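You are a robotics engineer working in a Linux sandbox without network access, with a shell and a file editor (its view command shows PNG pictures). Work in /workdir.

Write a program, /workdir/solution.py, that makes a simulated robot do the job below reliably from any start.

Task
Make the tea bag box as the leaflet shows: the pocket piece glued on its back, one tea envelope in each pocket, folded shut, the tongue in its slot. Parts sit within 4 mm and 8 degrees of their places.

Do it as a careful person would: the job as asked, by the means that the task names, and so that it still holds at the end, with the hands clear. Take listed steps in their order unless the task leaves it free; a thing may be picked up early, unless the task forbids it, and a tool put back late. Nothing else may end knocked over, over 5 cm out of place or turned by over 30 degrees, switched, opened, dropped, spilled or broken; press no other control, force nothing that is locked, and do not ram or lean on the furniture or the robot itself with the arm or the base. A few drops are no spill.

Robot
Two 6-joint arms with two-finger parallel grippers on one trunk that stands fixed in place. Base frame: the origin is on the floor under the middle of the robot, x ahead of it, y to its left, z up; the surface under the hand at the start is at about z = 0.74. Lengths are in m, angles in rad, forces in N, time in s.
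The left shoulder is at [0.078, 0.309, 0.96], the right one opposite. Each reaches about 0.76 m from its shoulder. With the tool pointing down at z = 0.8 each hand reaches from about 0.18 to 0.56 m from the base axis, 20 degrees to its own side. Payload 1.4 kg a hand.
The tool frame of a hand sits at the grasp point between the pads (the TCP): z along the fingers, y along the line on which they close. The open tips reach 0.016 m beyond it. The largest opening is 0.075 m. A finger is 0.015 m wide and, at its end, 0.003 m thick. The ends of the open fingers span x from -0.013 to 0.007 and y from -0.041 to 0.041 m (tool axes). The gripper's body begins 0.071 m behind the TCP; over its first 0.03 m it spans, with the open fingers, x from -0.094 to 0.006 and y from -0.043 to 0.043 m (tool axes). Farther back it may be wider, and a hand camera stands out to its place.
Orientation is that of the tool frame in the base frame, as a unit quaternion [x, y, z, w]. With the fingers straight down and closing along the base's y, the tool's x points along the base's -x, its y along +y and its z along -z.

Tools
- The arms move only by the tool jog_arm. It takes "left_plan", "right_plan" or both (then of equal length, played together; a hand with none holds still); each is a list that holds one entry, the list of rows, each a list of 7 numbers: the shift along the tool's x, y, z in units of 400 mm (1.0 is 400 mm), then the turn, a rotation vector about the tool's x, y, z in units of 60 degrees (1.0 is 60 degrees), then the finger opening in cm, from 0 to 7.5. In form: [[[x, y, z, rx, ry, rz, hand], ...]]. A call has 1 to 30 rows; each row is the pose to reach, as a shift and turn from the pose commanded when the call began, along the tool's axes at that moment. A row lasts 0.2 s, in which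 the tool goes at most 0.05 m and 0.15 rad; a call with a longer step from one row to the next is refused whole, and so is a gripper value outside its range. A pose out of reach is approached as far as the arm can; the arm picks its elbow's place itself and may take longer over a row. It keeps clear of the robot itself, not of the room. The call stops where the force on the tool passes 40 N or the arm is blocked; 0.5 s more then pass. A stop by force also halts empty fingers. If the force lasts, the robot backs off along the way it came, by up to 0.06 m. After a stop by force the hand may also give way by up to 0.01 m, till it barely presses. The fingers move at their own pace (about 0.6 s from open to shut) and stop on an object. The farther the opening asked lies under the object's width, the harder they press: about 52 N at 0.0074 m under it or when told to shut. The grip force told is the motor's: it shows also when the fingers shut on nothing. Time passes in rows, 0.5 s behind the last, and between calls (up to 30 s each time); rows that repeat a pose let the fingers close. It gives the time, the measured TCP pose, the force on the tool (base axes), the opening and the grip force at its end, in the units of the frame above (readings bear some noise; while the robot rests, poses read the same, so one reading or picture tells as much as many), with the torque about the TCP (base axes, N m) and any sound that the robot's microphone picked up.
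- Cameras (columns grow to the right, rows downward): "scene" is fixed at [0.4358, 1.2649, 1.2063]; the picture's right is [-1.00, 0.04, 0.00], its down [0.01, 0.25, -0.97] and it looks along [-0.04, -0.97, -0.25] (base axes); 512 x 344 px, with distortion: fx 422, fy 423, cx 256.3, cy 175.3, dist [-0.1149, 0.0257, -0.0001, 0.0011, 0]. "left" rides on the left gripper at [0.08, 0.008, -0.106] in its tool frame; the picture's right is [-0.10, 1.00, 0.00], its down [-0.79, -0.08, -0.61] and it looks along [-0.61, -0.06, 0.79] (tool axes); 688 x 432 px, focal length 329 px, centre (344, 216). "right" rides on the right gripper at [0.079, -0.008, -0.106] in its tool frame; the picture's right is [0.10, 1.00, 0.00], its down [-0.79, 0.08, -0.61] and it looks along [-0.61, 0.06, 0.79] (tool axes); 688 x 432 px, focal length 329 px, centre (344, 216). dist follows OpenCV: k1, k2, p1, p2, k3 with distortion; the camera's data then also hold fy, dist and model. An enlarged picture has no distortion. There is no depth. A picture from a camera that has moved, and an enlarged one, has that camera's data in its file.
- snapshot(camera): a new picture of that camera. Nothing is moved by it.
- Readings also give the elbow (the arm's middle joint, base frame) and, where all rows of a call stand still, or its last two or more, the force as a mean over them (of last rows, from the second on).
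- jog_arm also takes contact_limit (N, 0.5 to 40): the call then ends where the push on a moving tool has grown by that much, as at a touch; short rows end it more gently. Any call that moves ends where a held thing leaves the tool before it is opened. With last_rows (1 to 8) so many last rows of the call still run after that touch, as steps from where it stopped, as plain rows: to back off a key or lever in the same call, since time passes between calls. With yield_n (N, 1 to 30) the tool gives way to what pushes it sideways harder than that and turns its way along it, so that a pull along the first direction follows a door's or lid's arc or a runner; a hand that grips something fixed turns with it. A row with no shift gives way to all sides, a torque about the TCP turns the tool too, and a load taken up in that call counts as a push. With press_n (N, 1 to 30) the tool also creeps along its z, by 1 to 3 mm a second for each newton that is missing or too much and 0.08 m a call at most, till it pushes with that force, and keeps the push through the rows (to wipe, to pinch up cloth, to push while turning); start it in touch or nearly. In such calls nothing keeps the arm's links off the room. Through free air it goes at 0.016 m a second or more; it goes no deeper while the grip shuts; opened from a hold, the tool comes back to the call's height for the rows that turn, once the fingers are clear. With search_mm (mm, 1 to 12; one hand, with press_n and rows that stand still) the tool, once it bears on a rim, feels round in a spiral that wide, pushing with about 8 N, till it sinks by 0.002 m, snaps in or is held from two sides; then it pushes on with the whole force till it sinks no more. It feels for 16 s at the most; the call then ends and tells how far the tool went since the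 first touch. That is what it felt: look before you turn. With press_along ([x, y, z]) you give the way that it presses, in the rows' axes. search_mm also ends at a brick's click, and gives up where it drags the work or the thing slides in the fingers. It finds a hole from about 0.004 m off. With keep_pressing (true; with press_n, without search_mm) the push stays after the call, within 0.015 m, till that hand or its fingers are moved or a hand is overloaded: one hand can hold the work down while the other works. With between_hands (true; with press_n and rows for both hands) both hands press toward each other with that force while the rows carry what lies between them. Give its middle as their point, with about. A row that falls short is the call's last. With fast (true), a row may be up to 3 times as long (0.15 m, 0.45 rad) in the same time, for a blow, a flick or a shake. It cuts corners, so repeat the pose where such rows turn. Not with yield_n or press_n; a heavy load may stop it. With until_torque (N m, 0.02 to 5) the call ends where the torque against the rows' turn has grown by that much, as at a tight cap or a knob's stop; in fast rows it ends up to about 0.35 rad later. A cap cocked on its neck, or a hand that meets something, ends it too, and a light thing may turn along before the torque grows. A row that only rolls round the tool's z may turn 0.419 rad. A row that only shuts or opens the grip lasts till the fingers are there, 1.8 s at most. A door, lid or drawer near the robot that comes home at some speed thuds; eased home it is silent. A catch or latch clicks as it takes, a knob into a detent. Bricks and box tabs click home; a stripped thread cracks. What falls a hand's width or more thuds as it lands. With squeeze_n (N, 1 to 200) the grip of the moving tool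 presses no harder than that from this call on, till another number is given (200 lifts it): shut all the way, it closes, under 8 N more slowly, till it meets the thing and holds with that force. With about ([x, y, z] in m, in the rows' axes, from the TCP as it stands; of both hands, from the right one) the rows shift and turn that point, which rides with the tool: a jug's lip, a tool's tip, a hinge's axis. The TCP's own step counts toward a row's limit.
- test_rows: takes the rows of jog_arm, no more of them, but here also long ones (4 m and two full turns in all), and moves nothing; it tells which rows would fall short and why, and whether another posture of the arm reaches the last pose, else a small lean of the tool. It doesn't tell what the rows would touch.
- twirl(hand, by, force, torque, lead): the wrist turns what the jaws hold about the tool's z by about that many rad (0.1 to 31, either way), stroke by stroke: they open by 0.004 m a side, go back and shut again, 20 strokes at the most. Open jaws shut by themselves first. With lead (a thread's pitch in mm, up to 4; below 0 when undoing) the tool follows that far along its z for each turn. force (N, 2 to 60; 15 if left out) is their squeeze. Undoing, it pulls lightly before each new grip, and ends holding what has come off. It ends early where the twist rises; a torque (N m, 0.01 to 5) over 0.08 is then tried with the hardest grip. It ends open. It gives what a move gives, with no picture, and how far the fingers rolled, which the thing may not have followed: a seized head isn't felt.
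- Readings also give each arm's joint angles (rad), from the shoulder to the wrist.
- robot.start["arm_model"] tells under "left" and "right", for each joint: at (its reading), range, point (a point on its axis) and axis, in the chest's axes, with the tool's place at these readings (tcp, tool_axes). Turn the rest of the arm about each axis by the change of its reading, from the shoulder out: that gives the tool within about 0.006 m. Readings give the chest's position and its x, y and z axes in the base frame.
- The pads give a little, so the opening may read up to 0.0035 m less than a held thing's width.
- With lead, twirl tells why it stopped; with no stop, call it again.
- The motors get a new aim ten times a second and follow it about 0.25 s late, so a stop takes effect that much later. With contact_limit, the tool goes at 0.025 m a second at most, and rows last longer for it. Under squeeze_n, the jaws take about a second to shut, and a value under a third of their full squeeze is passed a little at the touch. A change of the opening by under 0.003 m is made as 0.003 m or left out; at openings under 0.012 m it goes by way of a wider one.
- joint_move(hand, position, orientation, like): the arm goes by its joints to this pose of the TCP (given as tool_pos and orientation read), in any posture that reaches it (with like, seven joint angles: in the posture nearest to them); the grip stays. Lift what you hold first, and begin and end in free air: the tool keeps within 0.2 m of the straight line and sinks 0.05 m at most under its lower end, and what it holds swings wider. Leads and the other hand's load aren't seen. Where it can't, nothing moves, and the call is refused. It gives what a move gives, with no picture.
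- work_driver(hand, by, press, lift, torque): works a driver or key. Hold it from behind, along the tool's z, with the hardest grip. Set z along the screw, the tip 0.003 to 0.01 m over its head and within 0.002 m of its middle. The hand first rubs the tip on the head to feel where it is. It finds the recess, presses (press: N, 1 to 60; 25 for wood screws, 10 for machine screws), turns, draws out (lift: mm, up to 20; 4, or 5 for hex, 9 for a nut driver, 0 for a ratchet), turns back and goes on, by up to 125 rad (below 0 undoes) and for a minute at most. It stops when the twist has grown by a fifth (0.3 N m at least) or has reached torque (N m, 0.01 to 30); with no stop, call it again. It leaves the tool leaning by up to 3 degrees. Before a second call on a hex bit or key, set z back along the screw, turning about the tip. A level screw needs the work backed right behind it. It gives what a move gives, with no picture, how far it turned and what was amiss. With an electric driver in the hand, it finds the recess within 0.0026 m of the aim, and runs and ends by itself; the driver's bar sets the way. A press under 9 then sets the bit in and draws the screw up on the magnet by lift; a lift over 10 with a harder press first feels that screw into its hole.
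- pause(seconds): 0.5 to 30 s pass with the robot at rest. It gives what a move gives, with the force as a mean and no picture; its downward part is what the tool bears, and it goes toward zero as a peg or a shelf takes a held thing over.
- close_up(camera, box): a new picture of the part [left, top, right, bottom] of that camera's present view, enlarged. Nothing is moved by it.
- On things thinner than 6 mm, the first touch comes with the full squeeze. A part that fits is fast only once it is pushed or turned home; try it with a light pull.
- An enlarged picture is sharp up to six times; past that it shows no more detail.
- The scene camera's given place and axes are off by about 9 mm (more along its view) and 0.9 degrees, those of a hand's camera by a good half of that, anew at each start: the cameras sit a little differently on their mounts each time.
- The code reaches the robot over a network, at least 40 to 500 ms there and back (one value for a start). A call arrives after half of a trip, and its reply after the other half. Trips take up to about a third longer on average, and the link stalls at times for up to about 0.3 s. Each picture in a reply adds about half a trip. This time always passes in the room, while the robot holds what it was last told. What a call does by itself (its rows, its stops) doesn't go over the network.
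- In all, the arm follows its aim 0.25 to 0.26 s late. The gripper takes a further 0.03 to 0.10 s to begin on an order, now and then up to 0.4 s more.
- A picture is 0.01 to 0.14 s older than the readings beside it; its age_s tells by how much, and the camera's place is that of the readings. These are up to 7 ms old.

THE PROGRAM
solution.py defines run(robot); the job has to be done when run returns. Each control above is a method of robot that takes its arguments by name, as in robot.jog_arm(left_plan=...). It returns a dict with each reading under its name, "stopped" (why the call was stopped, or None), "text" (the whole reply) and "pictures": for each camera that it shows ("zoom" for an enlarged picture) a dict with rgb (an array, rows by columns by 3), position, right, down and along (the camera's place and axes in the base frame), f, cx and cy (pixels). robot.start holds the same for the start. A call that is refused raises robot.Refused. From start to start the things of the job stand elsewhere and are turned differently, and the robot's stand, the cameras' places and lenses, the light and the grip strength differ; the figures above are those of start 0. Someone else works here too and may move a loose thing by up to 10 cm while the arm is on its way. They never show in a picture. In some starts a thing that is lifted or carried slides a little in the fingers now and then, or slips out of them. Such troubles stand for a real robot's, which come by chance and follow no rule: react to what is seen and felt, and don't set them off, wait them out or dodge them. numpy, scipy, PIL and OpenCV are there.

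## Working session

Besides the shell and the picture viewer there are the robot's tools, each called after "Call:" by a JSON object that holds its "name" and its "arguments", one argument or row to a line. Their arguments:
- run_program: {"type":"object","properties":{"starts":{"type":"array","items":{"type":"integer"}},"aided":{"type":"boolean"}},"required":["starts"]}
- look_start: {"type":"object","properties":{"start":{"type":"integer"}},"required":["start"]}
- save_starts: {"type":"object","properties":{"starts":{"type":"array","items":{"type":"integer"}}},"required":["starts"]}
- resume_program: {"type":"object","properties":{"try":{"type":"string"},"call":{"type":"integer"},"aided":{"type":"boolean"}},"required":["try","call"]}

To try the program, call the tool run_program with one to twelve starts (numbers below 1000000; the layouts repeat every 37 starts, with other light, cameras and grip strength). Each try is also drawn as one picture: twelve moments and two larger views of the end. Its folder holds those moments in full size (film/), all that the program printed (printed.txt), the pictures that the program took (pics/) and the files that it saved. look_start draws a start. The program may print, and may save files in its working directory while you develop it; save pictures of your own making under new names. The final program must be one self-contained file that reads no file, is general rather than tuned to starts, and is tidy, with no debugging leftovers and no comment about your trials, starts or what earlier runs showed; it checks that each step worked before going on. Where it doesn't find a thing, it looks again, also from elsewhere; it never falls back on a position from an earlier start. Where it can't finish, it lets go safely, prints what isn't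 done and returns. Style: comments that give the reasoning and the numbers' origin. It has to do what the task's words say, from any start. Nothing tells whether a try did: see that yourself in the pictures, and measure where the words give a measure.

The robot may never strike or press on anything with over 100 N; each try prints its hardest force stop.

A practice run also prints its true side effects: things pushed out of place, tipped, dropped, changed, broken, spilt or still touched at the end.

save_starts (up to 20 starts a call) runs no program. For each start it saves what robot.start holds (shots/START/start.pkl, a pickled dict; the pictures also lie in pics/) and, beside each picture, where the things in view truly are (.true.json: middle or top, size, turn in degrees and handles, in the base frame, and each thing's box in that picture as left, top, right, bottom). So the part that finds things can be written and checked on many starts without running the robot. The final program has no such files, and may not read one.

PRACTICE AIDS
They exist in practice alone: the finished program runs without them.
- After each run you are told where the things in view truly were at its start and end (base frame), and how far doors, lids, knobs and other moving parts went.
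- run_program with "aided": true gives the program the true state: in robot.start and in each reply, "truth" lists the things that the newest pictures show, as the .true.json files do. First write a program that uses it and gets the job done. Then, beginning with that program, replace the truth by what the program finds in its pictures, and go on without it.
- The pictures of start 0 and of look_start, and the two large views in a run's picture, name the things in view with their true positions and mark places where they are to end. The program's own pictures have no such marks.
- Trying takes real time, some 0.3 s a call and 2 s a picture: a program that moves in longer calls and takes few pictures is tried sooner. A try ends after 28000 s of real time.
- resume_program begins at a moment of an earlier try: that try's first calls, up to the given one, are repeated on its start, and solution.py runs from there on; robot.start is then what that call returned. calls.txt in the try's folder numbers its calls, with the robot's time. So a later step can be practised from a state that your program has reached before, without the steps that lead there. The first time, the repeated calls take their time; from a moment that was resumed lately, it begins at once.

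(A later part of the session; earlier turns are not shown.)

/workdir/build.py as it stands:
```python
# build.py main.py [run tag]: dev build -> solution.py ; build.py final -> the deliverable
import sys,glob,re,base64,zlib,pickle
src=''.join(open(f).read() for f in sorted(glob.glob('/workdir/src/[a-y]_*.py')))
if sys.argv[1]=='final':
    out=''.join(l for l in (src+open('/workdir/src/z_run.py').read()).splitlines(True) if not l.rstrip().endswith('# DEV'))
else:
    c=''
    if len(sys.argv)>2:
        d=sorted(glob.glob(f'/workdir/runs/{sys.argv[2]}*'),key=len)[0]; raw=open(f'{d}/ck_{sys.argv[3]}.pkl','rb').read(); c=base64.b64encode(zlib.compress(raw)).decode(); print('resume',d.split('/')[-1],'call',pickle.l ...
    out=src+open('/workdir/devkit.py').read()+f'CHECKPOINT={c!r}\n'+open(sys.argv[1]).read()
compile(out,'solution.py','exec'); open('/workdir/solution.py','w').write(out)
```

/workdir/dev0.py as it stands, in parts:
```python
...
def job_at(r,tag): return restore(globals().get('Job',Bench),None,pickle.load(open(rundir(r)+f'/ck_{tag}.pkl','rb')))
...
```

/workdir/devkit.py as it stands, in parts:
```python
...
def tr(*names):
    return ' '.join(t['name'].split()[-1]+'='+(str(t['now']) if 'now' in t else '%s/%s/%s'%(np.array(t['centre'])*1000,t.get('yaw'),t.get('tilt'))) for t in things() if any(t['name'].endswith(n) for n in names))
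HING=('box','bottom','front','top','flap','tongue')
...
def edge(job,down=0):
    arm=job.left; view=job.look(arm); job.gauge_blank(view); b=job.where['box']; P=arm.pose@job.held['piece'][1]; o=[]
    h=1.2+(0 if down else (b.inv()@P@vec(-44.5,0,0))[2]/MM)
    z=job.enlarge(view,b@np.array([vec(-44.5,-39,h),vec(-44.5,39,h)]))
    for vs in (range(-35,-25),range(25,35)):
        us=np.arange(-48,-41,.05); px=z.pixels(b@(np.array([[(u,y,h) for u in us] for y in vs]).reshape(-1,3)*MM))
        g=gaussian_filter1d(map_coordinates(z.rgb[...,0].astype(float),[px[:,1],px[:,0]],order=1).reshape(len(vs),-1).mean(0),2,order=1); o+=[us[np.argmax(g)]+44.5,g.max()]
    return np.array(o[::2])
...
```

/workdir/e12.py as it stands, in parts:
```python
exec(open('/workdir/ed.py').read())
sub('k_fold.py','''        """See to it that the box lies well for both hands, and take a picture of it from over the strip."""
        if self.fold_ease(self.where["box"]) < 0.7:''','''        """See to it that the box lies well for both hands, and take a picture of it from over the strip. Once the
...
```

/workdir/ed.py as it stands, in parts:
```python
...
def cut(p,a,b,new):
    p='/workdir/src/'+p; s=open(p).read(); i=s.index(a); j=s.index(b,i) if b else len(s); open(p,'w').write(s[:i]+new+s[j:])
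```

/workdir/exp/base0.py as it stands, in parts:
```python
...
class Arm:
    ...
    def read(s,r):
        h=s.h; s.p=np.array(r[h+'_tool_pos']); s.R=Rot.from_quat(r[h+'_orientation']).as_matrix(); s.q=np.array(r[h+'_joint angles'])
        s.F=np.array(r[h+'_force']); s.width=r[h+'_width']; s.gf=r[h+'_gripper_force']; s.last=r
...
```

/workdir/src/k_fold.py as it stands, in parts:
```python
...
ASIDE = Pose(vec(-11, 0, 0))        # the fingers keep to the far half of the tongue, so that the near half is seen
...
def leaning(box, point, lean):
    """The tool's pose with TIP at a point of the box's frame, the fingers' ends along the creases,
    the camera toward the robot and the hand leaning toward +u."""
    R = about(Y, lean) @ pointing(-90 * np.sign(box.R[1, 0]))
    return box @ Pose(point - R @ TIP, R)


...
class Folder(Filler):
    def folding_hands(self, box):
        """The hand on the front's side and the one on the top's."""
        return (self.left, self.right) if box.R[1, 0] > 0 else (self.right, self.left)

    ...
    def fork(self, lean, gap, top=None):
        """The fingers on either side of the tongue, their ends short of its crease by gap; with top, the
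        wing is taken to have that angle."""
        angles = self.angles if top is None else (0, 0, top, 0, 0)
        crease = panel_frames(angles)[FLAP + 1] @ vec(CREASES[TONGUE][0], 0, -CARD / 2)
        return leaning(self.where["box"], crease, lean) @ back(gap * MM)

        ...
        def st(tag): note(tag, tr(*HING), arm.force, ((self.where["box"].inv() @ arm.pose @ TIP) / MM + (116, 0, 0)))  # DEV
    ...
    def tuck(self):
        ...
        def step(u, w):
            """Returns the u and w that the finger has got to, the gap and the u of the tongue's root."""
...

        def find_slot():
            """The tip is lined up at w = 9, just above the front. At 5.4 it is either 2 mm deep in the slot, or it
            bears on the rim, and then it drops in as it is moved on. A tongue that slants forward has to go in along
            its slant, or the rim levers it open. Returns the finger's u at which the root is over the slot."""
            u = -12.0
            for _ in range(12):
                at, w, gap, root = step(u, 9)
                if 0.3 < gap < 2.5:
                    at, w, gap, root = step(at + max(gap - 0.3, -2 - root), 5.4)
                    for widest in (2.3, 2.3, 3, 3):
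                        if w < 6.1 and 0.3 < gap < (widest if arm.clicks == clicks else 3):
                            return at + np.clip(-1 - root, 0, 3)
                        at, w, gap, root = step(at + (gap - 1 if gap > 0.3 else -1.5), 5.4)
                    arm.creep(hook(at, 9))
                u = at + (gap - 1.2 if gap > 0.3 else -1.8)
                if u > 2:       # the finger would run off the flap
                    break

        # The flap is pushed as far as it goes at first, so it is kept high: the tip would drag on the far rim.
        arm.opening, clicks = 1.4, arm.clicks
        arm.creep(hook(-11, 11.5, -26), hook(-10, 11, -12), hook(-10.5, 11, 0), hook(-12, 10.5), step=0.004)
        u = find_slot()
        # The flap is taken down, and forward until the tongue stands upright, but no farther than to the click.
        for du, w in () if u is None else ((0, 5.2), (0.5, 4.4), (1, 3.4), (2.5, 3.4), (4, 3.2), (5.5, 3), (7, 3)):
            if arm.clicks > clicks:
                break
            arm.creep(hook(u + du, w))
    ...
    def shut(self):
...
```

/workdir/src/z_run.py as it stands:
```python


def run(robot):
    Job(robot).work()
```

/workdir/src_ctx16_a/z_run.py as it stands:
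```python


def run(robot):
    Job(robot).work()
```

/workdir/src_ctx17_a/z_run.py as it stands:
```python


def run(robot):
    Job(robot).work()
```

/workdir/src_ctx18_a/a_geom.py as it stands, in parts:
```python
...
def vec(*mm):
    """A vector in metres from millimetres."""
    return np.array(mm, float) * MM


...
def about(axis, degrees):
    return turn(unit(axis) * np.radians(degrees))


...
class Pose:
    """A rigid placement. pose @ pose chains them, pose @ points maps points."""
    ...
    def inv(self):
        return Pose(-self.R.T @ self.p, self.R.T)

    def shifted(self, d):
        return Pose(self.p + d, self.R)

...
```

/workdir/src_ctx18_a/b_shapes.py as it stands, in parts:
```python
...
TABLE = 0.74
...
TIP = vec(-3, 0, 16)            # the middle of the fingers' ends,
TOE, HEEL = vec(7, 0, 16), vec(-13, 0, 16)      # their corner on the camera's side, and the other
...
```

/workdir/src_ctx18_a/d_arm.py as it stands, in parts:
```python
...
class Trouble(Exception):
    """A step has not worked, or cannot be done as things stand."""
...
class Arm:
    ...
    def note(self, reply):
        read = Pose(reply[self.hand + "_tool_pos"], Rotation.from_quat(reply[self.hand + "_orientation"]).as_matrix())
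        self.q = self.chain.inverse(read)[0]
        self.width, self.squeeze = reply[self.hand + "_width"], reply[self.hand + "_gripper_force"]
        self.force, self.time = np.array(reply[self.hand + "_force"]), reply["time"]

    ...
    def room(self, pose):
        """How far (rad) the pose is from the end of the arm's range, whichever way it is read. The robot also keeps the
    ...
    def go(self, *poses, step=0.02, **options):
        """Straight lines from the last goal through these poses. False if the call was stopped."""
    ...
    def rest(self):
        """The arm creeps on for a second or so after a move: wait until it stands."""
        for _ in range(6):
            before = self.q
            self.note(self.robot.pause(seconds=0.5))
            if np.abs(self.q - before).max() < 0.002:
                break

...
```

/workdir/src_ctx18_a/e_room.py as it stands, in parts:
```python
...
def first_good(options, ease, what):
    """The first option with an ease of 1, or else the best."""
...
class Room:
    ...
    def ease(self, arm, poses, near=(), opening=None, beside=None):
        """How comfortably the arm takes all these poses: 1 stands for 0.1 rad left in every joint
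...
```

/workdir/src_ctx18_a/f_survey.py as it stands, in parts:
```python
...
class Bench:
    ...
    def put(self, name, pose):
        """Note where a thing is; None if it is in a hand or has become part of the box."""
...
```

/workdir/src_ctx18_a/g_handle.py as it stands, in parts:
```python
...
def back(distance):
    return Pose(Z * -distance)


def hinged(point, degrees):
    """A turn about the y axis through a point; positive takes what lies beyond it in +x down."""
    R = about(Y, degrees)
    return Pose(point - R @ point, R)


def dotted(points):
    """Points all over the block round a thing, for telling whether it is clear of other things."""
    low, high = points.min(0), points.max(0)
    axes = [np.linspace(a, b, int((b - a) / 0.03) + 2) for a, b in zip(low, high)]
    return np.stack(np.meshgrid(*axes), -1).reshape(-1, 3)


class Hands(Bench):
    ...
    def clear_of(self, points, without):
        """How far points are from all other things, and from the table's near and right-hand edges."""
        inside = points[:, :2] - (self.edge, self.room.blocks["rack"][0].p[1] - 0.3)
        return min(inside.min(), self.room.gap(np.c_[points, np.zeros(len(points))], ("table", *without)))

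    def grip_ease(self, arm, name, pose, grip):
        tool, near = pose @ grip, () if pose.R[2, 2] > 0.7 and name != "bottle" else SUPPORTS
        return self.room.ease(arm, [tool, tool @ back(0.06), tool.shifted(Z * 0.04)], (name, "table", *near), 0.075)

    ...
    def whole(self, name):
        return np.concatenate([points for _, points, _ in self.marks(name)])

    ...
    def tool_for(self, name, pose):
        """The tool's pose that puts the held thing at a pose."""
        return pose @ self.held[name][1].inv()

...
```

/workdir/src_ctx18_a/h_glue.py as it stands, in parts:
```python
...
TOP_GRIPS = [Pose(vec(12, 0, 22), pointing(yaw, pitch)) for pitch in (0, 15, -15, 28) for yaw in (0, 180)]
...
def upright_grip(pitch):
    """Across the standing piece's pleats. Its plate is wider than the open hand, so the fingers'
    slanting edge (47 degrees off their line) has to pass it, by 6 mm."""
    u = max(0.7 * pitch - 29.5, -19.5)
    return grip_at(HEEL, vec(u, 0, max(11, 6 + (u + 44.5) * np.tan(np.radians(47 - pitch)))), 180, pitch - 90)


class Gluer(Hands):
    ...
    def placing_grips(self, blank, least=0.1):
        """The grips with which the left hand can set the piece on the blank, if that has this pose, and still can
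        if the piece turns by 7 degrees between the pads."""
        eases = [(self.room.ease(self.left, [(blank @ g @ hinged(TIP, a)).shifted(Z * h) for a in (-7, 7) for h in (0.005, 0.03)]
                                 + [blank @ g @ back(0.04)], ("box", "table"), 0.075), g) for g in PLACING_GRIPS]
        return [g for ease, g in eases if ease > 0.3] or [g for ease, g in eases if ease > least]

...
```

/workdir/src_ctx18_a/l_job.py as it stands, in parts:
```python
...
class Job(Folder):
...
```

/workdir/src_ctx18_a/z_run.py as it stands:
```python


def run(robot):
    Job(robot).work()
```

```bash
cd /workdir && cat > m48.py <<'E'
def main(job):
    Job.fold_front=lambda s:None; Job.place_for_folding=lambda s:None
    holder,arm=job.folding_hands(job.where['box'])
    creep=Arm.creep; st=[0]
    def c(s,*p,**k):
        if s.opening==0.3 and not st[0]:
            st[0]=1; creep(s,job.fork(-12,1.5),step=.02); s.go(s.goal@back(.01)); s.rest(); note('END forced slip',tr(*HING)); raise Trouble('forced')
        return creep(s,*p,**k)
    Arm.creep=c
    tuck=Job.tuck
    def t(s):
        def hook(u, w, lean=3): return leaning(s.slot, vec(u, 0, w) + about(Y, lean) @ vec(7, 0, 0), lean) @ ASIDE
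        if st[0]==1:
            st[0]=2; arm.opening=1.4
            arm.creep(hook(-11, 11, -26), hook(-10, 9.5, -12), hook(-9, 9.5, 0),hook(-9,7.5),hook(-12,7), step=0.004); s.robot.snapshot(camera=arm.hand); note('END forced drag',tr(*HING))
        return tuck(s)
    Job.tuck=t
    job.shut(); note('END',tr(*HING))
E
python3 build.py m48.py 102_start55 front
```

```text
resume 102_start55 call 785
```

Call:
{"name": "resume_program", "arguments": {
  "try": "102_start55",
  "call": 785,
  "aided": true
}}

```text
start 55: the program ran to its end; ended at 1608 s after 442 calls; force stops 0; side effects: cozy front is still touched; picture: runs/105_start55/film.png
truly, at the start (base frame, m): tea bag box middle [0.357, 0.061, 0.741], turned 107.0 degrees; pleated pocket piece middle [0.279, 0.31, 0.792], turned -74.0 degrees; tea envelope middle [0.41, -0.249, 0.782], turned -99.0 degrees; tea envelope middle [0.233, -0.22, 0.782], turned -99.0 degrees; tea envelope middle [0.322, -0.235, 0.782], turned -99.0 degrees; sachet board middle [0.322, -0.235, 0.753], turned -99.0 degrees; tea bag box top middle [0.294, 0.042, 0.741], turned to 0.0 degrees (shut 90.0, open 0.0); tea bag box flap middle [0.261, 0.032, 0.741], turned to 0.0 degrees (shut 90.0, open 0.0); tea bag box tongue middle [0.242, 0.026, 0.741], turned to 0.0 degrees (shut 90.0, open 0.0); tea bag box bottom middle [0.419, 0.08, 0.741], turned to 0.0 degrees (shut 90.0, open 0.0); tea bag box front middle [0.48, 0.099, 0.741], turned to 0.0 degrees (shut 90.0, open 0.0); craft glue middle [0.417, 0.349, 0.814], turned -74.0 degrees; glue board middle [0.335, 0.326, 0.765], turned -74.0 degrees; leaflet middle [0.664, -0.002, 0.873], turned -98.0 degrees
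truly, at the end (base frame, m): tea bag box middle [0.346, 0.019, 0.741], turned -167.0 degrees; pleated pocket piece middle [0.345, 0.018, 0.759], turned -168.0 degrees; tea envelope middle [0.343, 0.027, 0.763], turned -168.0 degrees; tea bag box bottom middle [0.336, 0.063, 0.76], turned to 90.9 degrees (shut 90.0, open 0.0); tea bag box front middle [0.346, 0.02, 0.778], turned to 89.8 degrees (shut 90.0, open 0.0); tea bag box tongue middle [0.358, -0.034, 0.802], turned to 44.8 degrees (shut 90.0, open 0.0); tea bag box flap middle [0.36, -0.044, 0.786], turned to 59.5 degrees (shut 90.0, open 0.0); tea bag box top middle [0.359, -0.038, 0.757], turned to 53.0 degrees (shut 90.0, open 0.0); sachet board middle [0.322, -0.235, 0.753], turned -99.0 degrees; glue board middle [0.335, 0.326, 0.765], turned -74.0 degrees; leaflet middle [0.664, -0.002, 0.873], turned -98.0 degrees; craft glue middle [0.417, 0.349, 0.814], turned -75.0 degrees
truly, parts that move: tea bag box top turns from 90 (shut) to 0 (open) degrees: 0 at the start, 0 to 92 on the way, 53 at the end; tea bag box flap turns from 90 (shut) to 0 (open) degrees: 0 at the start, -1.1 to 101.7 on the way, 59.5 at the end; tea bag box tongue turns from 90 (shut) to 0 (open) degrees: 0 at the start, -2.3 to 170.7 on the way, 44.8 at the end; tea bag box bottom turns from 90 (shut) to 0 (open) degrees: 0 at the start, 0 to 91 on the way, 90.9 at the end; tea bag box front turns from 90 (shut) to 0 (open) degrees: 0 at the start, 0 to 89.9 on the way, 89.8 at the end
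```

```bash
cd /workdir && ./f 105 30; grep -n "def lay_piece" -A12 src/h_glue.py; grep -n "def placing_grips" -A14 src/h_glue.py; grep -n "PLACING_GRIPS =" -B6 -A6 src/h_glue.py
```

```text
== 105_start55
1014 tuck -12.4835 5.4 [-13. -10.8 4. ] gap 0.0 root -6.289  tongue=14.9 flap=98.4   top=80.0 [2.4 2. 0.2]
1020 tuck -14.4968 5.4 [-11.99 -11.04 5.45] gap 0.0 root -5.3688  tongue=40.8 flap=93.1   top=81.6 [0.3 0.2 0. ]
1024 tuck -13.493 5.4 [-12.08 -11.04 5.39] gap 0.0 root -5.481  tongue=41.0 flap=93.2   top=81.4 [0.5 1.6 0.6]
1028 tuck -13.5795 5.4 [-12.58 -11.06 5.42] gap 0.2 root -5.9492  tongue=41.0 flap=93.8   top=80.7 [1.1 0.9 0. ]
1034 tuck -14.3809 9 [-14.89 -11.04 8.84] gap 1.9 root -8.6281  tongue=41.0 flap=87.6   top=78.2 [ 1.8 2.5 -0.2]
1041 tuck -8.2645 5.4 [ -9.53 -12.78 5.71] gap 0.0 root -3.7873  tongue=35.7 flap=89.9   top=83.7 [-2. -1.4 1. ]
1047 tuck -11.034 5.4 [ -9.96 -10.79 4.75] gap 0.0 root -4.5502  tongue=18.7 flap=94.5   top=82.5 [ 2.2 1.6 -0.4]
1051 tuck -11.4636 5.4 [-10.52 -10.78 4.59] gap 0.0 root -5.0428  tongue=19.1 flap=95.1   top=81.7 [2.7 2.6 0.1]
1055 tuck -12.0194 5.4 [-11.64 -10.8 5.21] gap 0.4 root -6.1607  tongue=38.9 flap=94.8   top=80.2 [1.3 0.8 0. ]
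1057 home 0 5.2 [ -2.8 -10.45 6.73]  tongue=38.9 flap=88.5   top=80.9
1059 home 0.5 4.4 [ -1.44 -10.39 5.5 ]  tongue=39.0 flap=91.8   top=81.5
1061 home 1 3.4 [ -1.21 -10.24 4.1 ]  tongue=36.1 flap=93.5   top=81.3
1063 home 2.5 3.4 [ -0.4 -10.07 3.65]  tongue=29.3 flap=95.3   top=80.8
1065 home 4 3.2 [ 1.03 -9.7 2.97]  tongue=18.8  flap=97.7  top=80.2
1067 home 5.5 3 [ 3.08 -10.64 2.64]  tongue=13.1  flap=98.4  top=80.0
1069 home 7 3 [ 5.42 -10.87 2.44]  tongue=12.5  flap=99.7  top=79.8
1080 shut 0.0 0.4583 0    tongue=37.0 flap=59.5 top=53.0
1132 tuck -12.0 9 [-13.12 -11.86 8.79] gap 4.1 root 0.0  tongue=37.0 flap=93.8   top=70.2 [1. 0.1 1.1]
1136 tuck -10.2189 9 [-11.05 -11.83 8.98] gap 4.2 root 0.0  tongue=37.0 flap=91.4   top=72.9 [-0.4 -0.5 0.5]
1140 tuck -8.0544 9 [ -8.41 -10.86 8.95] gap 4.1 root -9.8867  tongue=37.0  flap=90.7  top=75.1 [-0.4 -0.4 0.4]
1146 tuck -5.51 9 [ -5.4 -11.52 8.88] gap 2.8 root -8.7639  tongue=37.0   flap=88.9 top=77.0 [-1.9 -1. 0.9]
1150 tuck -3.7962 9 [ -2.69 -11.79 8.14] gap 4.1 root 0.0    tongue=44.8 flap=59.5 top=53.0 [-1.5 -3.1 0.9]
1155 tuck 0.2116 9 [ 0.57 -10.19 8.6 ] gap 4.1 root 0.0    tongue=44.8 flap=59.5 top=53.0 [-0.1 0. 0.5]
1207 tuck -12.0 9 [-11.46 -10.98 8.75] gap 4.2 root 0.0  tongue=44.8 flap=93.2   top=70.6 [-0.3 0.3 0.7]
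1212 tuck -8.4622 9 [ -8.85 -11.28 9.4 ] gap 4.2 root 0.0  tongue=44.8   flap=90.3 top=72.5 [ 0. -1.1 0.6]
1216 tuck -5.8461 9 [ -5.42 -11.44 8.95] gap 4.1 root 0.0  tongue=45.4   flap=87.4 top=72.6 [-3.1 -2.1 -0.6]
1220 tuck -2.5201 9 [ -2.23 -11.81 8.8 ] gap 4.1 root 0.0    tongue=44.8 flap=59.5 top=53.0 [-1.6 -1.4 -0.2]
1226 tuck 0.666 9 [ 1.71 -11.5 8.84] gap 4.1 root 0.0    tongue=44.8 flap=59.5 top=53.0 [-0.6 -1.4 0.1]
1227 CRASH Traceback (most recent call last):
    job.shut(); note('END',tr(*HING))
69:    def lay_piece(self):
70-        """The piece stands on its end: it is laid on its back, so that it can be taken from above."""
71-        self.fetch_blank()
72-        self.lay_ready("piece", (0.32, 0.2), self.left, self.placing_grips(self.where["box"]),
73-                       [upright_grip(pitch) for pitch in (45, 40, 35, 30, 25, 20, 16, 12, 8, 4, 0, -4)], TOP_GRIPS)
74-
75-    def take_bottle(self):
76-        self.find_bottle()
77-        arm, bottle = self.left, self.where["bottle"]
78-        ahead = heading(bottle.p - arm.chain.base) - bottle.yaw
79-        grip = self.approach(arm, "bottle", [Pose(vec(0, 0, 82), pointing(ahead + yaw, pitch))
80-                                             for yaw in (0, -20, 20, -40) for pitch in (30, 38, 22, 45)], 0.04)
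81-        arm.creep(self.where["bottle"] @ grip, step=0.015)
28:    def placing_grips(self, blank, least=0.1):
29-        """The grips with which the left hand can set the piece on the blank, if that has this pose, and still can
30-        if the piece turns by 7 degrees between the pads."""
31-        eases = [(self.room.ease(self.left, [(blank @ g @ hinged(TIP, a)).shifted(Z * h) for a in (-7, 7) for h in (0.005, 0.03)]
32-                                 + [blank @ g @ back(0.04)], ("box", "table"), 0.075), g) for g in PLACING_GRIPS]
33-        return [g for ease, g in eases if ease > 0.3] or [g for ease, g in eases if ease > least]
34-
35-    def fetch_blank(self):
36-        """If the blank is out of the left hand's easy reach, the shut fingertips drag it nearer. They press on its
37-        middle (u = 25) unless there is glue, and go 12 mm farther, since the arm gives by that much."""
38-        footprint = dotted(BLANK.points)
39-
40-        def tips(pose, u, arm):
41-            point = pose @ vec(u, 0, 0)
42-            return grip_at(HEEL, point, heading(point - arm.chain.base), 20)
3-# ------------------------------------------------------------------------------------------------
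4-# Steps 1 and 2 of the leaflet: the pocket piece is glued on the back panel.
5-# ------------------------------------------------------------------------------------------------
6-# Across the pleats from above, with the camera at either end.
7-TOP_GRIPS = [Pose(vec(12, 0, 22), pointing(yaw, pitch)) for pitch in (0, 15, -15, 28) for yaw in (0, 180)]
8-# The same for placing the piece: leaning so, the camera sees the blank's far end between the fingers.
9:PLACING_GRIPS = [Pose(vec(11, 0, 23), pointing(yaw, pitch)) for pitch in (12, 19) for yaw in (0, 180)]
10-# Glue goes on in rows of dots (9 mm wide), well inside the piece's plate: v of two rows and of spare ones, and u of the dots.
11-ROWS, DOTS = (-18, 18, 0, -28, 28, -9, 9), range(-25, 26, 10)
12-OPEN_TIME = 280     # s; the glue dries in about 300 (measured), without changing its look
13-
14-
15-def upright_grip(pitch):
```

```bash
cd /workdir && ./f 105 70 | head -42
```

```text
== 105_start55
790 wing [12. 1. 8.] 0.7931 [12. 0. 9.] 0.7902 [ 12. 1. 106.] 0.4465    tongue=0.3 flap=1.2 top=11.6
809 END forced slip  tongue=51.8 flap=4.0   top=17.0
813 wing [13. 1. 31.] 0.8693 [13. 1. 31.] 0.8673 [13. 1. 89.] 0.4586    tongue=30.5 flap=1.2 top=12.4
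869 wing [5. 0. 5.] 0.3048 [ 5. -1. 100.] 0.9695 [ 5. -1. 100.] 0.9586    tongue=98.6 flap=-0.6 top=5.1
897 wing [13. 1. 5.] 0.3317 [12. 5. 91.] 0.9724 [12. 5. 92.] 0.9589    tongue=92.4 flap=1.3 top=12.8
962 END forced drag  tongue=82.2 flap=77.6   top=89.8
996 tuck -12.0 9 [-13.81 -10.95 8.07] gap 3.3 root -6.2869  tongue=75.7 flap=85.7   top=81.4 [1.6 0.2 1.9]
1002 tuck -11.7116 9 [-10.87 -10.65 8.53] gap 0.4 root -3.1653  tongue=76.3 flap=82.9   top=85.8 [ 0.5 -0.7 0.5]
1008 tuck -9.7095 5.4 [-10.98 -11.64 6.42] gap 0.0 root -3.3619  tongue=60.0 flap=85.5   top=84.9 [ 0.9 -1.3 3.1]
1014 tuck -12.4835 5.4 [-13. -10.8 4. ] gap 0.0 root -6.289  tongue=14.9 flap=98.4   top=80.0 [2.4 2. 0.2]
1020 tuck -14.4968 5.4 [-11.99 -11.04 5.45] gap 0.0 root -5.3688  tongue=40.8 flap=93.1   top=81.6 [0.3 0.2 0. ]
1024 tuck -13.493 5.4 [-12.08 -11.04 5.39] gap 0.0 root -5.481  tongue=41.0 flap=93.2   top=81.4 [0.5 1.6 0.6]
1028 tuck -13.5795 5.4 [-12.58 -11.06 5.42] gap 0.2 root -5.9492  tongue=41.0 flap=93.8   top=80.7 [1.1 0.9 0. ]
1034 tuck -14.3809 9 [-14.89 -11.04 8.84] gap 1.9 root -8.6281  tongue=41.0 flap=87.6   top=78.2 [ 1.8 2.5 -0.2]
1041 tuck -8.2645 5.4 [ -9.53 -12.78 5.71] gap 0.0 root -3.7873  tongue=35.7 flap=89.9   top=83.7 [-2. -1.4 1. ]
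1047 tuck -11.034 5.4 [ -9.96 -10.79 4.75] gap 0.0 root -4.5502  tongue=18.7 flap=94.5   top=82.5 [ 2.2 1.6 -0.4]
1051 tuck -11.4636 5.4 [-10.52 -10.78 4.59] gap 0.0 root -5.0428  tongue=19.1 flap=95.1   top=81.7 [2.7 2.6 0.1]
1055 tuck -12.0194 5.4 [-11.64 -10.8 5.21] gap 0.4 root -6.1607  tongue=38.9 flap=94.8   top=80.2 [1.3 0.8 0. ]
1057 home 0 5.2 [ -2.8 -10.45 6.73]  tongue=38.9 flap=88.5   top=80.9
1059 home 0.5 4.4 [ -1.44 -10.39 5.5 ]  tongue=39.0 flap=91.8   top=81.5
1061 home 1 3.4 [ -1.21 -10.24 4.1 ]  tongue=36.1 flap=93.5   top=81.3
1063 home 2.5 3.4 [ -0.4 -10.07 3.65]  tongue=29.3 flap=95.3   top=80.8
1065 home 4 3.2 [ 1.03 -9.7 2.97]  tongue=18.8  flap=97.7  top=80.2
1067 home 5.5 3 [ 3.08 -10.64 2.64]  tongue=13.1  flap=98.4  top=80.0
1069 home 7 3 [ 5.42 -10.87 2.44]  tongue=12.5  flap=99.7  top=79.8
1080 shut 0.0 0.4583 0    tongue=37.0 flap=59.5 top=53.0
1132 tuck -12.0 9 [-13.12 -11.86 8.79] gap 4.1 root 0.0  tongue=37.0 flap=93.8   top=70.2 [1. 0.1 1.1]
1136 tuck -10.2189 9 [-11.05 -11.83 8.98] gap 4.2 root 0.0  tongue=37.0 flap=91.4   top=72.9 [-0.4 -0.5 0.5]
1140 tuck -8.0544 9 [ -8.41 -10.86 8.95] gap 4.1 root -9.8867  tongue=37.0  flap=90.7  top=75.1 [-0.4 -0.4 0.4]
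1146 tuck -5.51 9 [ -5.4 -11.52 8.88] gap 2.8 root -8.7639  tongue=37.0   flap=88.9 top=77.0 [-1.9 -1. 0.9]
1150 tuck -3.7962 9 [ -2.69 -11.79 8.14] gap 4.1 root 0.0    tongue=44.8 flap=59.5 top=53.0 [-1.5 -3.1 0.9]
1155 tuck 0.2116 9 [ 0.57 -10.19 8.6 ] gap 4.1 root 0.0    tongue=44.8 flap=59.5 top=53.0 [-0.1 0. 0.5]
1207 tuck -12.0 9 [-11.46 -10.98 8.75] gap 4.2 root 0.0  tongue=44.8 flap=93.2   top=70.6 [-0.3 0.3 0.7]
1212 tuck -8.4622 9 [ -8.85 -11.28 9.4 ] gap 4.2 root 0.0  tongue=44.8   flap=90.3 top=72.5 [ 0. -1.1 0.6]
1216 tuck -5.8461 9 [ -5.42 -11.44 8.95] gap 4.1 root 0.0  tongue=45.4   flap=87.4 top=72.6 [-3.1 -2.1 -0.6]
1220 tuck -2.5201 9 [ -2.23 -11.81 8.8 ] gap 4.1 root 0.0    tongue=44.8 flap=59.5 top=53.0 [-1.6 -1.4 -0.2]
1226 tuck 0.666 9 [ 1.71 -11.5 8.84] gap 4.1 root 0.0    tongue=44.8 flap=59.5 top=53.0 [-0.6 -1.4 0.1]
1227 CRASH Traceback (most recent call last):
    job.shut(); note('END',tr(*HING))
```

```bash
cd /workdir && cat > e13.py <<'E'
exec(open('/workdir/ed.py').read())
cut('k_fold.py','''        def find_slot():''','''        # The flap is pushed as far''','''        def find_slot():
            """The tip is lined up at w = 9, just above the front. At 5.4 it is 2 mm deep in the slot, or it bears on
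            the near rim and drops in as it is moved on. From the far rim it is lifted, since dragging it back would
            open the tongue. Returns the finger's u at which the tongue's root is over the slot."""
            u = -12.0
            for _ in range(12):
                at, w, gap, root = step(u, 9)
                if 0.25 < gap < 2.5:
                    u = at + gap - (0.3 if root > -3 else 1)        # a tongue that slants forward needs more room
                    for widest in (2.3, 2.3, 3, 3, 3):
                        at, w, gap, root = step(u, 5.4)
                        if arm.clicks > clicks or w < 6.1 and 0.25 < gap < widest:
                            return at + np.clip(-1 - root, 0, 3)
                        if gap < 0.25:
                            break
                        u = at + gap - 1
                    arm.trim = np.zeros(6)
                    arm.creep(hook(at, 10))
                u = at + (gap - 1.2 if gap > 0.25 else -1.8)
                if u > 2:       # the finger would run off the flap
                    break

''')
E
python3 e13.py && cat > t111.py <<'E'
exec(open('dev0.py').read())
import time
job=job_at('102_start35','s1')
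print({k:v for k,v in job.where.items()}); print({k:(v[0],v[1]) for k,v in job.room.blocks.items()}); print(job.edge)
print(len(job.placing_grips(job.where['box'])), job.placing_grips(job.where['box']))
E
python3 t111.py; ./o 102_start35 | cut -c1-170 | sed -n '/checkpoint s1/,$p' | head -20
```

```text
{'box': ([311.8 -10.8 741.5] mm, [ 0.   0.  67.2] deg), 'piece': ([271.3 229.5 789.9] mm, [ 126.9   -0.2 -127.1] deg), 'bottle': ([397.3 229.1 761.1] mm, [0.  0.1 0.2] deg), 'purple': ([ 317.8 -272.8  781.2] mm, [ 124.    10.2 -121. ] deg), 'green': ([ 408.7 -266.4  777.1] mm, [ 123.8    9.2 -122. ] deg), 'yellow': ([ 230.1 -293.1  781.8] mm, [ 126.8    9.5 -119. ] deg)}
{'plate': (([-70.   0. 785.] mm, [0. 0. 0.] deg), array([0.23, 0.45, 0.09])), 'left side': (([600.  579.6 750. ] mm, [0. 0. 0.] deg), array([0.4 , 0.22, 0.05])), 'leaflet': (([685.2 -95.2 812.6] mm, [ 0. 25.  0.] deg), array([0.15, 0.25, 0.15])), 'box': (([321.2  11.5 740.7] mm, [ 0.   0.  67.2] deg), array([0.15, 0.04, 0.  ])), 'piece': (([253.4 229.4 789.9] mm, [ 126.9   -0.2 -127.1] deg), array([0.04, 0.04, 0.02])), 'bottle': (([397.5 229.1 831.1] mm, [0.  0.1 0.2] deg), array([0.01, 0.01, 0.04])), 'yellow': (([ 229.5 -293.2  790.8] mm, [ 126.8    9.5 -119. ] deg), array([0.03, 0.03, 0.  ])), 'green': (([ 408.5 -266.4  786.1] mm, [ 123.8    9.2 -122. ] deg), array([0.03, 0.03, 0.  ])), 'purple': (([ 317.6 -272.8  790.2] mm, [ 124.    10.2 -121. ] deg), array([0.03, 0.03, 0.  ])), 'holder': (([397.3 229.1 765. ] mm, [ 0.   0.  -0.1] deg), array([0.02, 0.02, 0.03])), 'glue board': (([312.3 229.3 744. ] mm, [ 0.   0.  -0.1] deg), array([0.15, 0.06, 0.  ])), 'rack': (([ 319.4 -279.8  744. ] mm, [0.  0.  8.5] deg), array([0.15, 0.06, 0.  ])), 'bars -90': (([ 230.4 -293.1  753. ] mm, [0.  0.  8.5] deg), array([0.01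, 0.04, 0.01])), 'bars 0': (([ 319.4 -279.8  753. ] mm, [0.  0.  8.5] deg), array([0.01, 0.04, 0.01])), 'bars 90': (([ 408.4 -266.5  753. ] mm, [0.  0.  8.5] deg), array([0.01, 0.04, 0.01])), 'far side': (([772.9  50.  800. ] mm, [0. 0. 0.] deg), array([0.23, 0.75, 0.1 ]))}
0.14400000000000004
2 [([11.  0. 23.] mm, [-179.     0.    18.8] deg), ([11.  0. 23.] mm, [-177.5    0.    29.7] deg)]
#123 t223 == checkpoint s1
#142 t248   shut on piece 0.0677 8.4 [-0.6 -0.6 -0.1]
#143 t250 TROUBLE lay the pocket piece ready no room to lay the piece down box=[318. -15. 741.]/157.0/0 piece=[263. 224. 821.]/-90.0/90 envelope=[ 411. -273.  782.]/-82.0
#155 t270 TROUBLE lay the pocket piece ready no room to lay the piece down box=[318. -15. 741.]/157.0/0 piece=[293. 386. 950.]/-90.0/92 envelope=[ 411. -273.  782.]/-82.0
#166 t287 TROUBLE lay the pocket piece ready no room to lay the piece down box=[318. -15. 741.]/157.0/0 piece=[293. 386. 950.]/-90.0/92 envelope=[ 411. -273.  782.]/-82.0
#177 t304 TROUBLE lay the pocket piece ready no room to lay the piece down box=[318. -15. 741.]/157.0/0 piece=[293. 386. 950.]/-90.0/92 envelope=[ 411. -273.  782.]/-82.0
#188 t320 TROUBLE lay the pocket piece ready no room to lay the piece down box=[318. -15. 741.]/157.0/0 piece=[293. 386. 950.]/-90.0/92 envelope=[ 411. -273.  782.]/-82.0
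#198 t341 end cpu 36.0574
```

View /workdir/runs/102_start35/film.png

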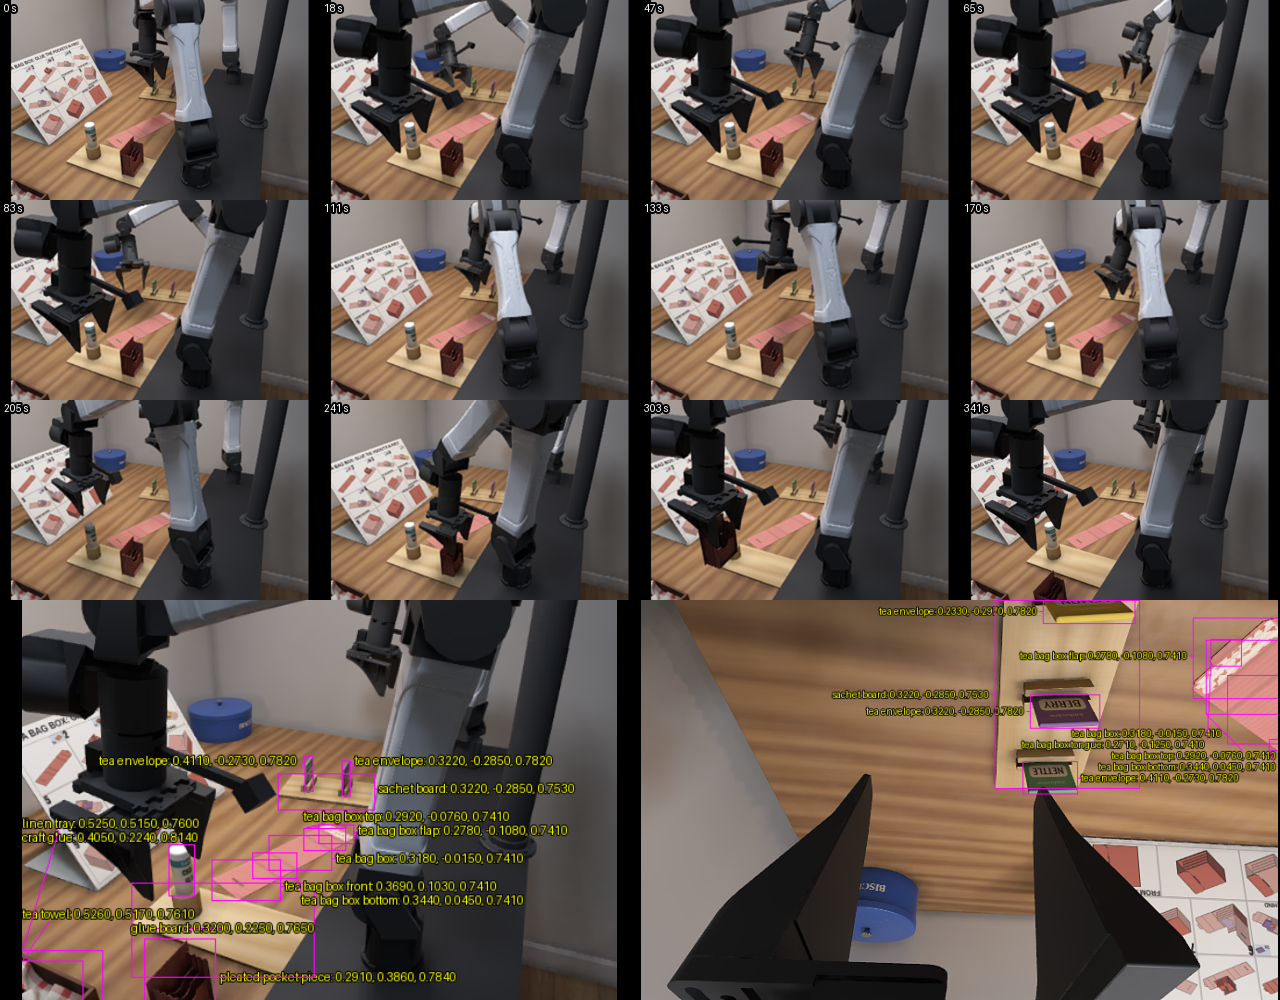

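```bash
cd /workdir && cat > t112.py <<'E'
exec(open('dev0.py').read())
job=job_at('102_start35','s1'); arm=job.left; name='piece'
P=[45, 40, 35, 30, 25, 20, 16, 12, 8, 4, 0, -4]; grips=[upright_grip(p) for p in P]
print([round(job.grip_ease(arm,name,job.where[name],g),1) for g in grips])
g=first_good(grips,lambda g:job.grip_ease(arm,name,job.where[name],g),'x'); print(P[grips.index(g)])
nxt=job.placing_grips(job.where['box'])
job.held[name]=(arm.hand,g.inv()); job.put(name,None)
points=job.whole(name); edge, footprint = np.array([points[:, 0].max(), 0, points[:, 2].min()]), dotted(points); pads = TIP - Z * 0.009
def way(flat, tilt):
    start = job.tool_for(name, flat @ hinged(edge, tilt))
    arc = [start.shifted(job.tool_for(name, flat @ hinged(edge, t)) @ pads - start @ pads) for t in np.linspace(tilt, 0, 4)]
    return [p.shifted(Z * max(0, TABLE + 0.002 - (p @ np.array([TOE, HEEL]))[:, 2].min())) for p in arc]
spots = [Pose((x, y, TABLE - edge[2]), about(Z, yaw)) for x, y, yaw in np.random.default_rng(0).uniform((0.2, -.2, -180), (0.52, .56, 180), (8000, 3))]
R=[]
for p in spots:
    c=job.clear_of(p@footprint,())
    if c<.004: continue
    best=(-9,0)
    for tilt in (40,50,58,66,74):
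        poses=way(p,tilt); best=max(best,(job.room.ease(arm, [poses[-1], poses[0], poses[0].shifted(Z * 0.03), poses[-1] @ back(0.05)], ("table",), 0.075),tilt))
    if best[0]>0: R.append((p.p[0]*1e3,p.p[1]*1e3,p.yaw,c*1e3,*best,max(job.grip_ease(arm,name,p,g) for g in nxt),max(job.grip_ease(arm,name,p,g) for g in TOP_GRIPS)))
R=np.array(R); print(len(R))
print(R[np.argsort(-np.minimum(R[:,4],R[:,6]))][:12]); print(R[np.argsort(-np.minimum(R[:,4],R[:,7]))][:12])
E
time python3 t112.py; sed -n 15,68p src/h_glue.py
```

```text
[np.float64(-0.7), np.float64(-3.0), np.float64(-2.8), np.float64(-2.4), np.float64(-1.8), np.float64(-0.8), np.float64(0.4), np.float64(1.0), np.float64(1.5), np.float64(2.0), np.float64(2.5), np.float64(2.9)]
  ease x 1.5265
8
62
[[ 250.25  115.11   93.85    7.19    1.82   58.      1.8     1.87]
 [ 256.8   115.     94.18    4.45    2.15   58.      1.53    1.59]
 [ 396.1   -81.62   38.06    9.41    0.91   74.      1.25    2.16]
 [ 401.15  -47.97 -126.6     8.28    0.46   74.      1.37    1.29]
 [ 417.67  -47.7  -115.25   13.94    0.25   74.      0.49    2.17]
 [ 243.64  114.6    79.51    4.01    0.21   74.      1.01    1.17]
 [ 422.19  -31.04   55.18    6.24    0.17   74.      1.49    1.58]
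 [ 224.94   43.31   93.01    6.55    0.16   66.      0.14    0.2 ]
 [ 239.54   99.48 -117.5    12.49    1.12   58.      0.07    1.69]
 [ 427.08  -21.35 -110.58    6.63    0.06   74.      0.19    1.63]
 [ 411.82  -56.7  -123.46   16.97    0.02   74.      1.68    1.94]
 [ 224.06   97.68  106.48   14.04    0.32   50.     -0.01    0.36]]
[[ 420.56  -73.66   25.87    8.24    2.66   58.     -4.      2.29]
 [ 385.   -112.     21.2     7.57    2.17   58.     -2.51    2.83]
 [ 391.53  -89.86   16.58    4.98    2.14   50.     -3.17    3.31]
 [ 250.25  115.11   93.85    7.19    1.82   58.      1.8     1.87]
 [ 393.85 -121.28   18.25   19.25    1.79   50.     -5.71    2.4 ]
 [ 256.8   115.     94.18    4.45    2.15   58.      1.53    1.59]
 [ 423.72  -55.55   18.32    7.63    1.43   40.     -0.11    1.8 ]
 [ 259.02  104.38  151.09    4.81    1.97   66.     -1.49    1.38]
 [ 246.58   91.21  139.02    5.13    1.29   58.     -1.42    1.24]
 [ 407.1  -134.63   11.51   27.37    1.31   40.    -10.71    1.2 ]
 [ 240.37   80.75 -125.21   13.61    1.2    58.     -0.54    1.36]
 [ 384.91 -101.92 -123.11   16.33    1.15   66.     -2.96    1.58]]
def upright_grip(pitch):
    """Across the standing piece's pleats. Its plate is wider than the open hand, so the fingers'
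    slanting edge (47 degrees off their line) has to pass it, by 6 mm."""
    u = max(0.7 * pitch - 29.5, -19.5)
    return grip_at(HEEL, vec(u, 0, max(11, 6 + (u + 44.5) * np.tan(np.radians(47 - pitch)))), 180, pitch - 90)


class Gluer(Hands):
    def __init__(self, robot):
        super().__init__(robot)
        self.rows = list(ROWS)      # those that are still bare
        self.dabbed = {}            # the others, with the time at which each was made

    def placing_grips(self, blank, least=0.1):
        """The grips with which the left hand can set the piece on the blank, if that has this pose, and still can
        if the piece turns by 7 degrees between the pads."""
        eases = [(self.room.ease(self.left, [(blank @ g @ hinged(TIP, a)).shifted(Z * h) for a in (-7, 7) for h in (0.005, 0.03)]
                                 + [blank @ g @ back(0.04)], ("box", "table"), 0.075), g) for g in PLACING_GRIPS]
        return [g for ease, g in eases if ease > 0.3] or [g for ease, g in eases if ease > least]

    def fetch_blank(self):
        """If the blank is out of the left hand's easy reach, the shut fingertips drag it nearer. They press on its
        middle (u = 25) unless there is glue, and go 12 mm farther, since the arm gives by that much."""
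        footprint = dotted(BLANK.points)

        def tips(pose, u, arm):
            point = pose @ vec(u, 0, 0)
            return grip_at(HEEL, point, heading(point - arm.chain.base), 20)

        for attempt in range(5):
            blank, bare = self.where["box"], len(self.rows) == len(ROWS)
            if self.placing_grips(blank, 0.3 if bare and attempt < 4 else 0.1):
                return
            shifts = sorted((vec(x, y, 0) for x in range(-160, 161, 20) for y in range(-160, 161, 20) if x or y), key=np.linalg.norm)
            options = [(d + 0.012 * unit(d), u, arm) for d in shifts
                       if self.clear_of(blank.shifted(d) @ footprint, ("box",)) > 0.005 and self.placing_grips(blank.shifted(d - 0.01 * unit(d)), 0.3)
                       for u in (25, 65, -66, 115)[not bare:] for arm in self.arms.values()]
            shift, u, arm = first_good(options, lambda o: self.room.ease(o[2], [
                tips(blank.shifted(d), *o[1:]).shifted(Z * h) for d in (0, o[0]) for h in (0, 0.05)], ("box", "table"), 0.0), "fetch the blank")
            self.park(self.room.other(arm))
            arm.opening = 0
            self.room.travel(arm, tips(blank, u, arm).shifted(Z * 0.05))
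            if self.sight(self.look(arm), "box") < 0.01:
                arm.creep(tips(blank, u, arm).shifted(Z * 0.004), step=0.015)
                arm.press(5, 0.012)
                for share in np.linspace(0, 1, int(np.linalg.norm(shift) / 0.01) + 2)[1:]:
                    arm.go(tips(blank.shifted(shift * share), u, arm).shifted(Z * (arm.goal @ HEEL - blank.p)[2]))
                    arm.press(5, 0.004)
                self.put("box", blank.shifted((arm.pose @ HEEL - blank @ vec(u, 0, 0)) * (1, 1, 0)))
                arm.go(arm.goal.shifted(Z * 0.05))
                self.sight(self.close_look(arm, "box"), "box")
            self.park(arm)
        raise Trouble("the blank cannot be brought within reach")

real	0m4.544s
user	0m4.701s
sys	0m0.048s
```

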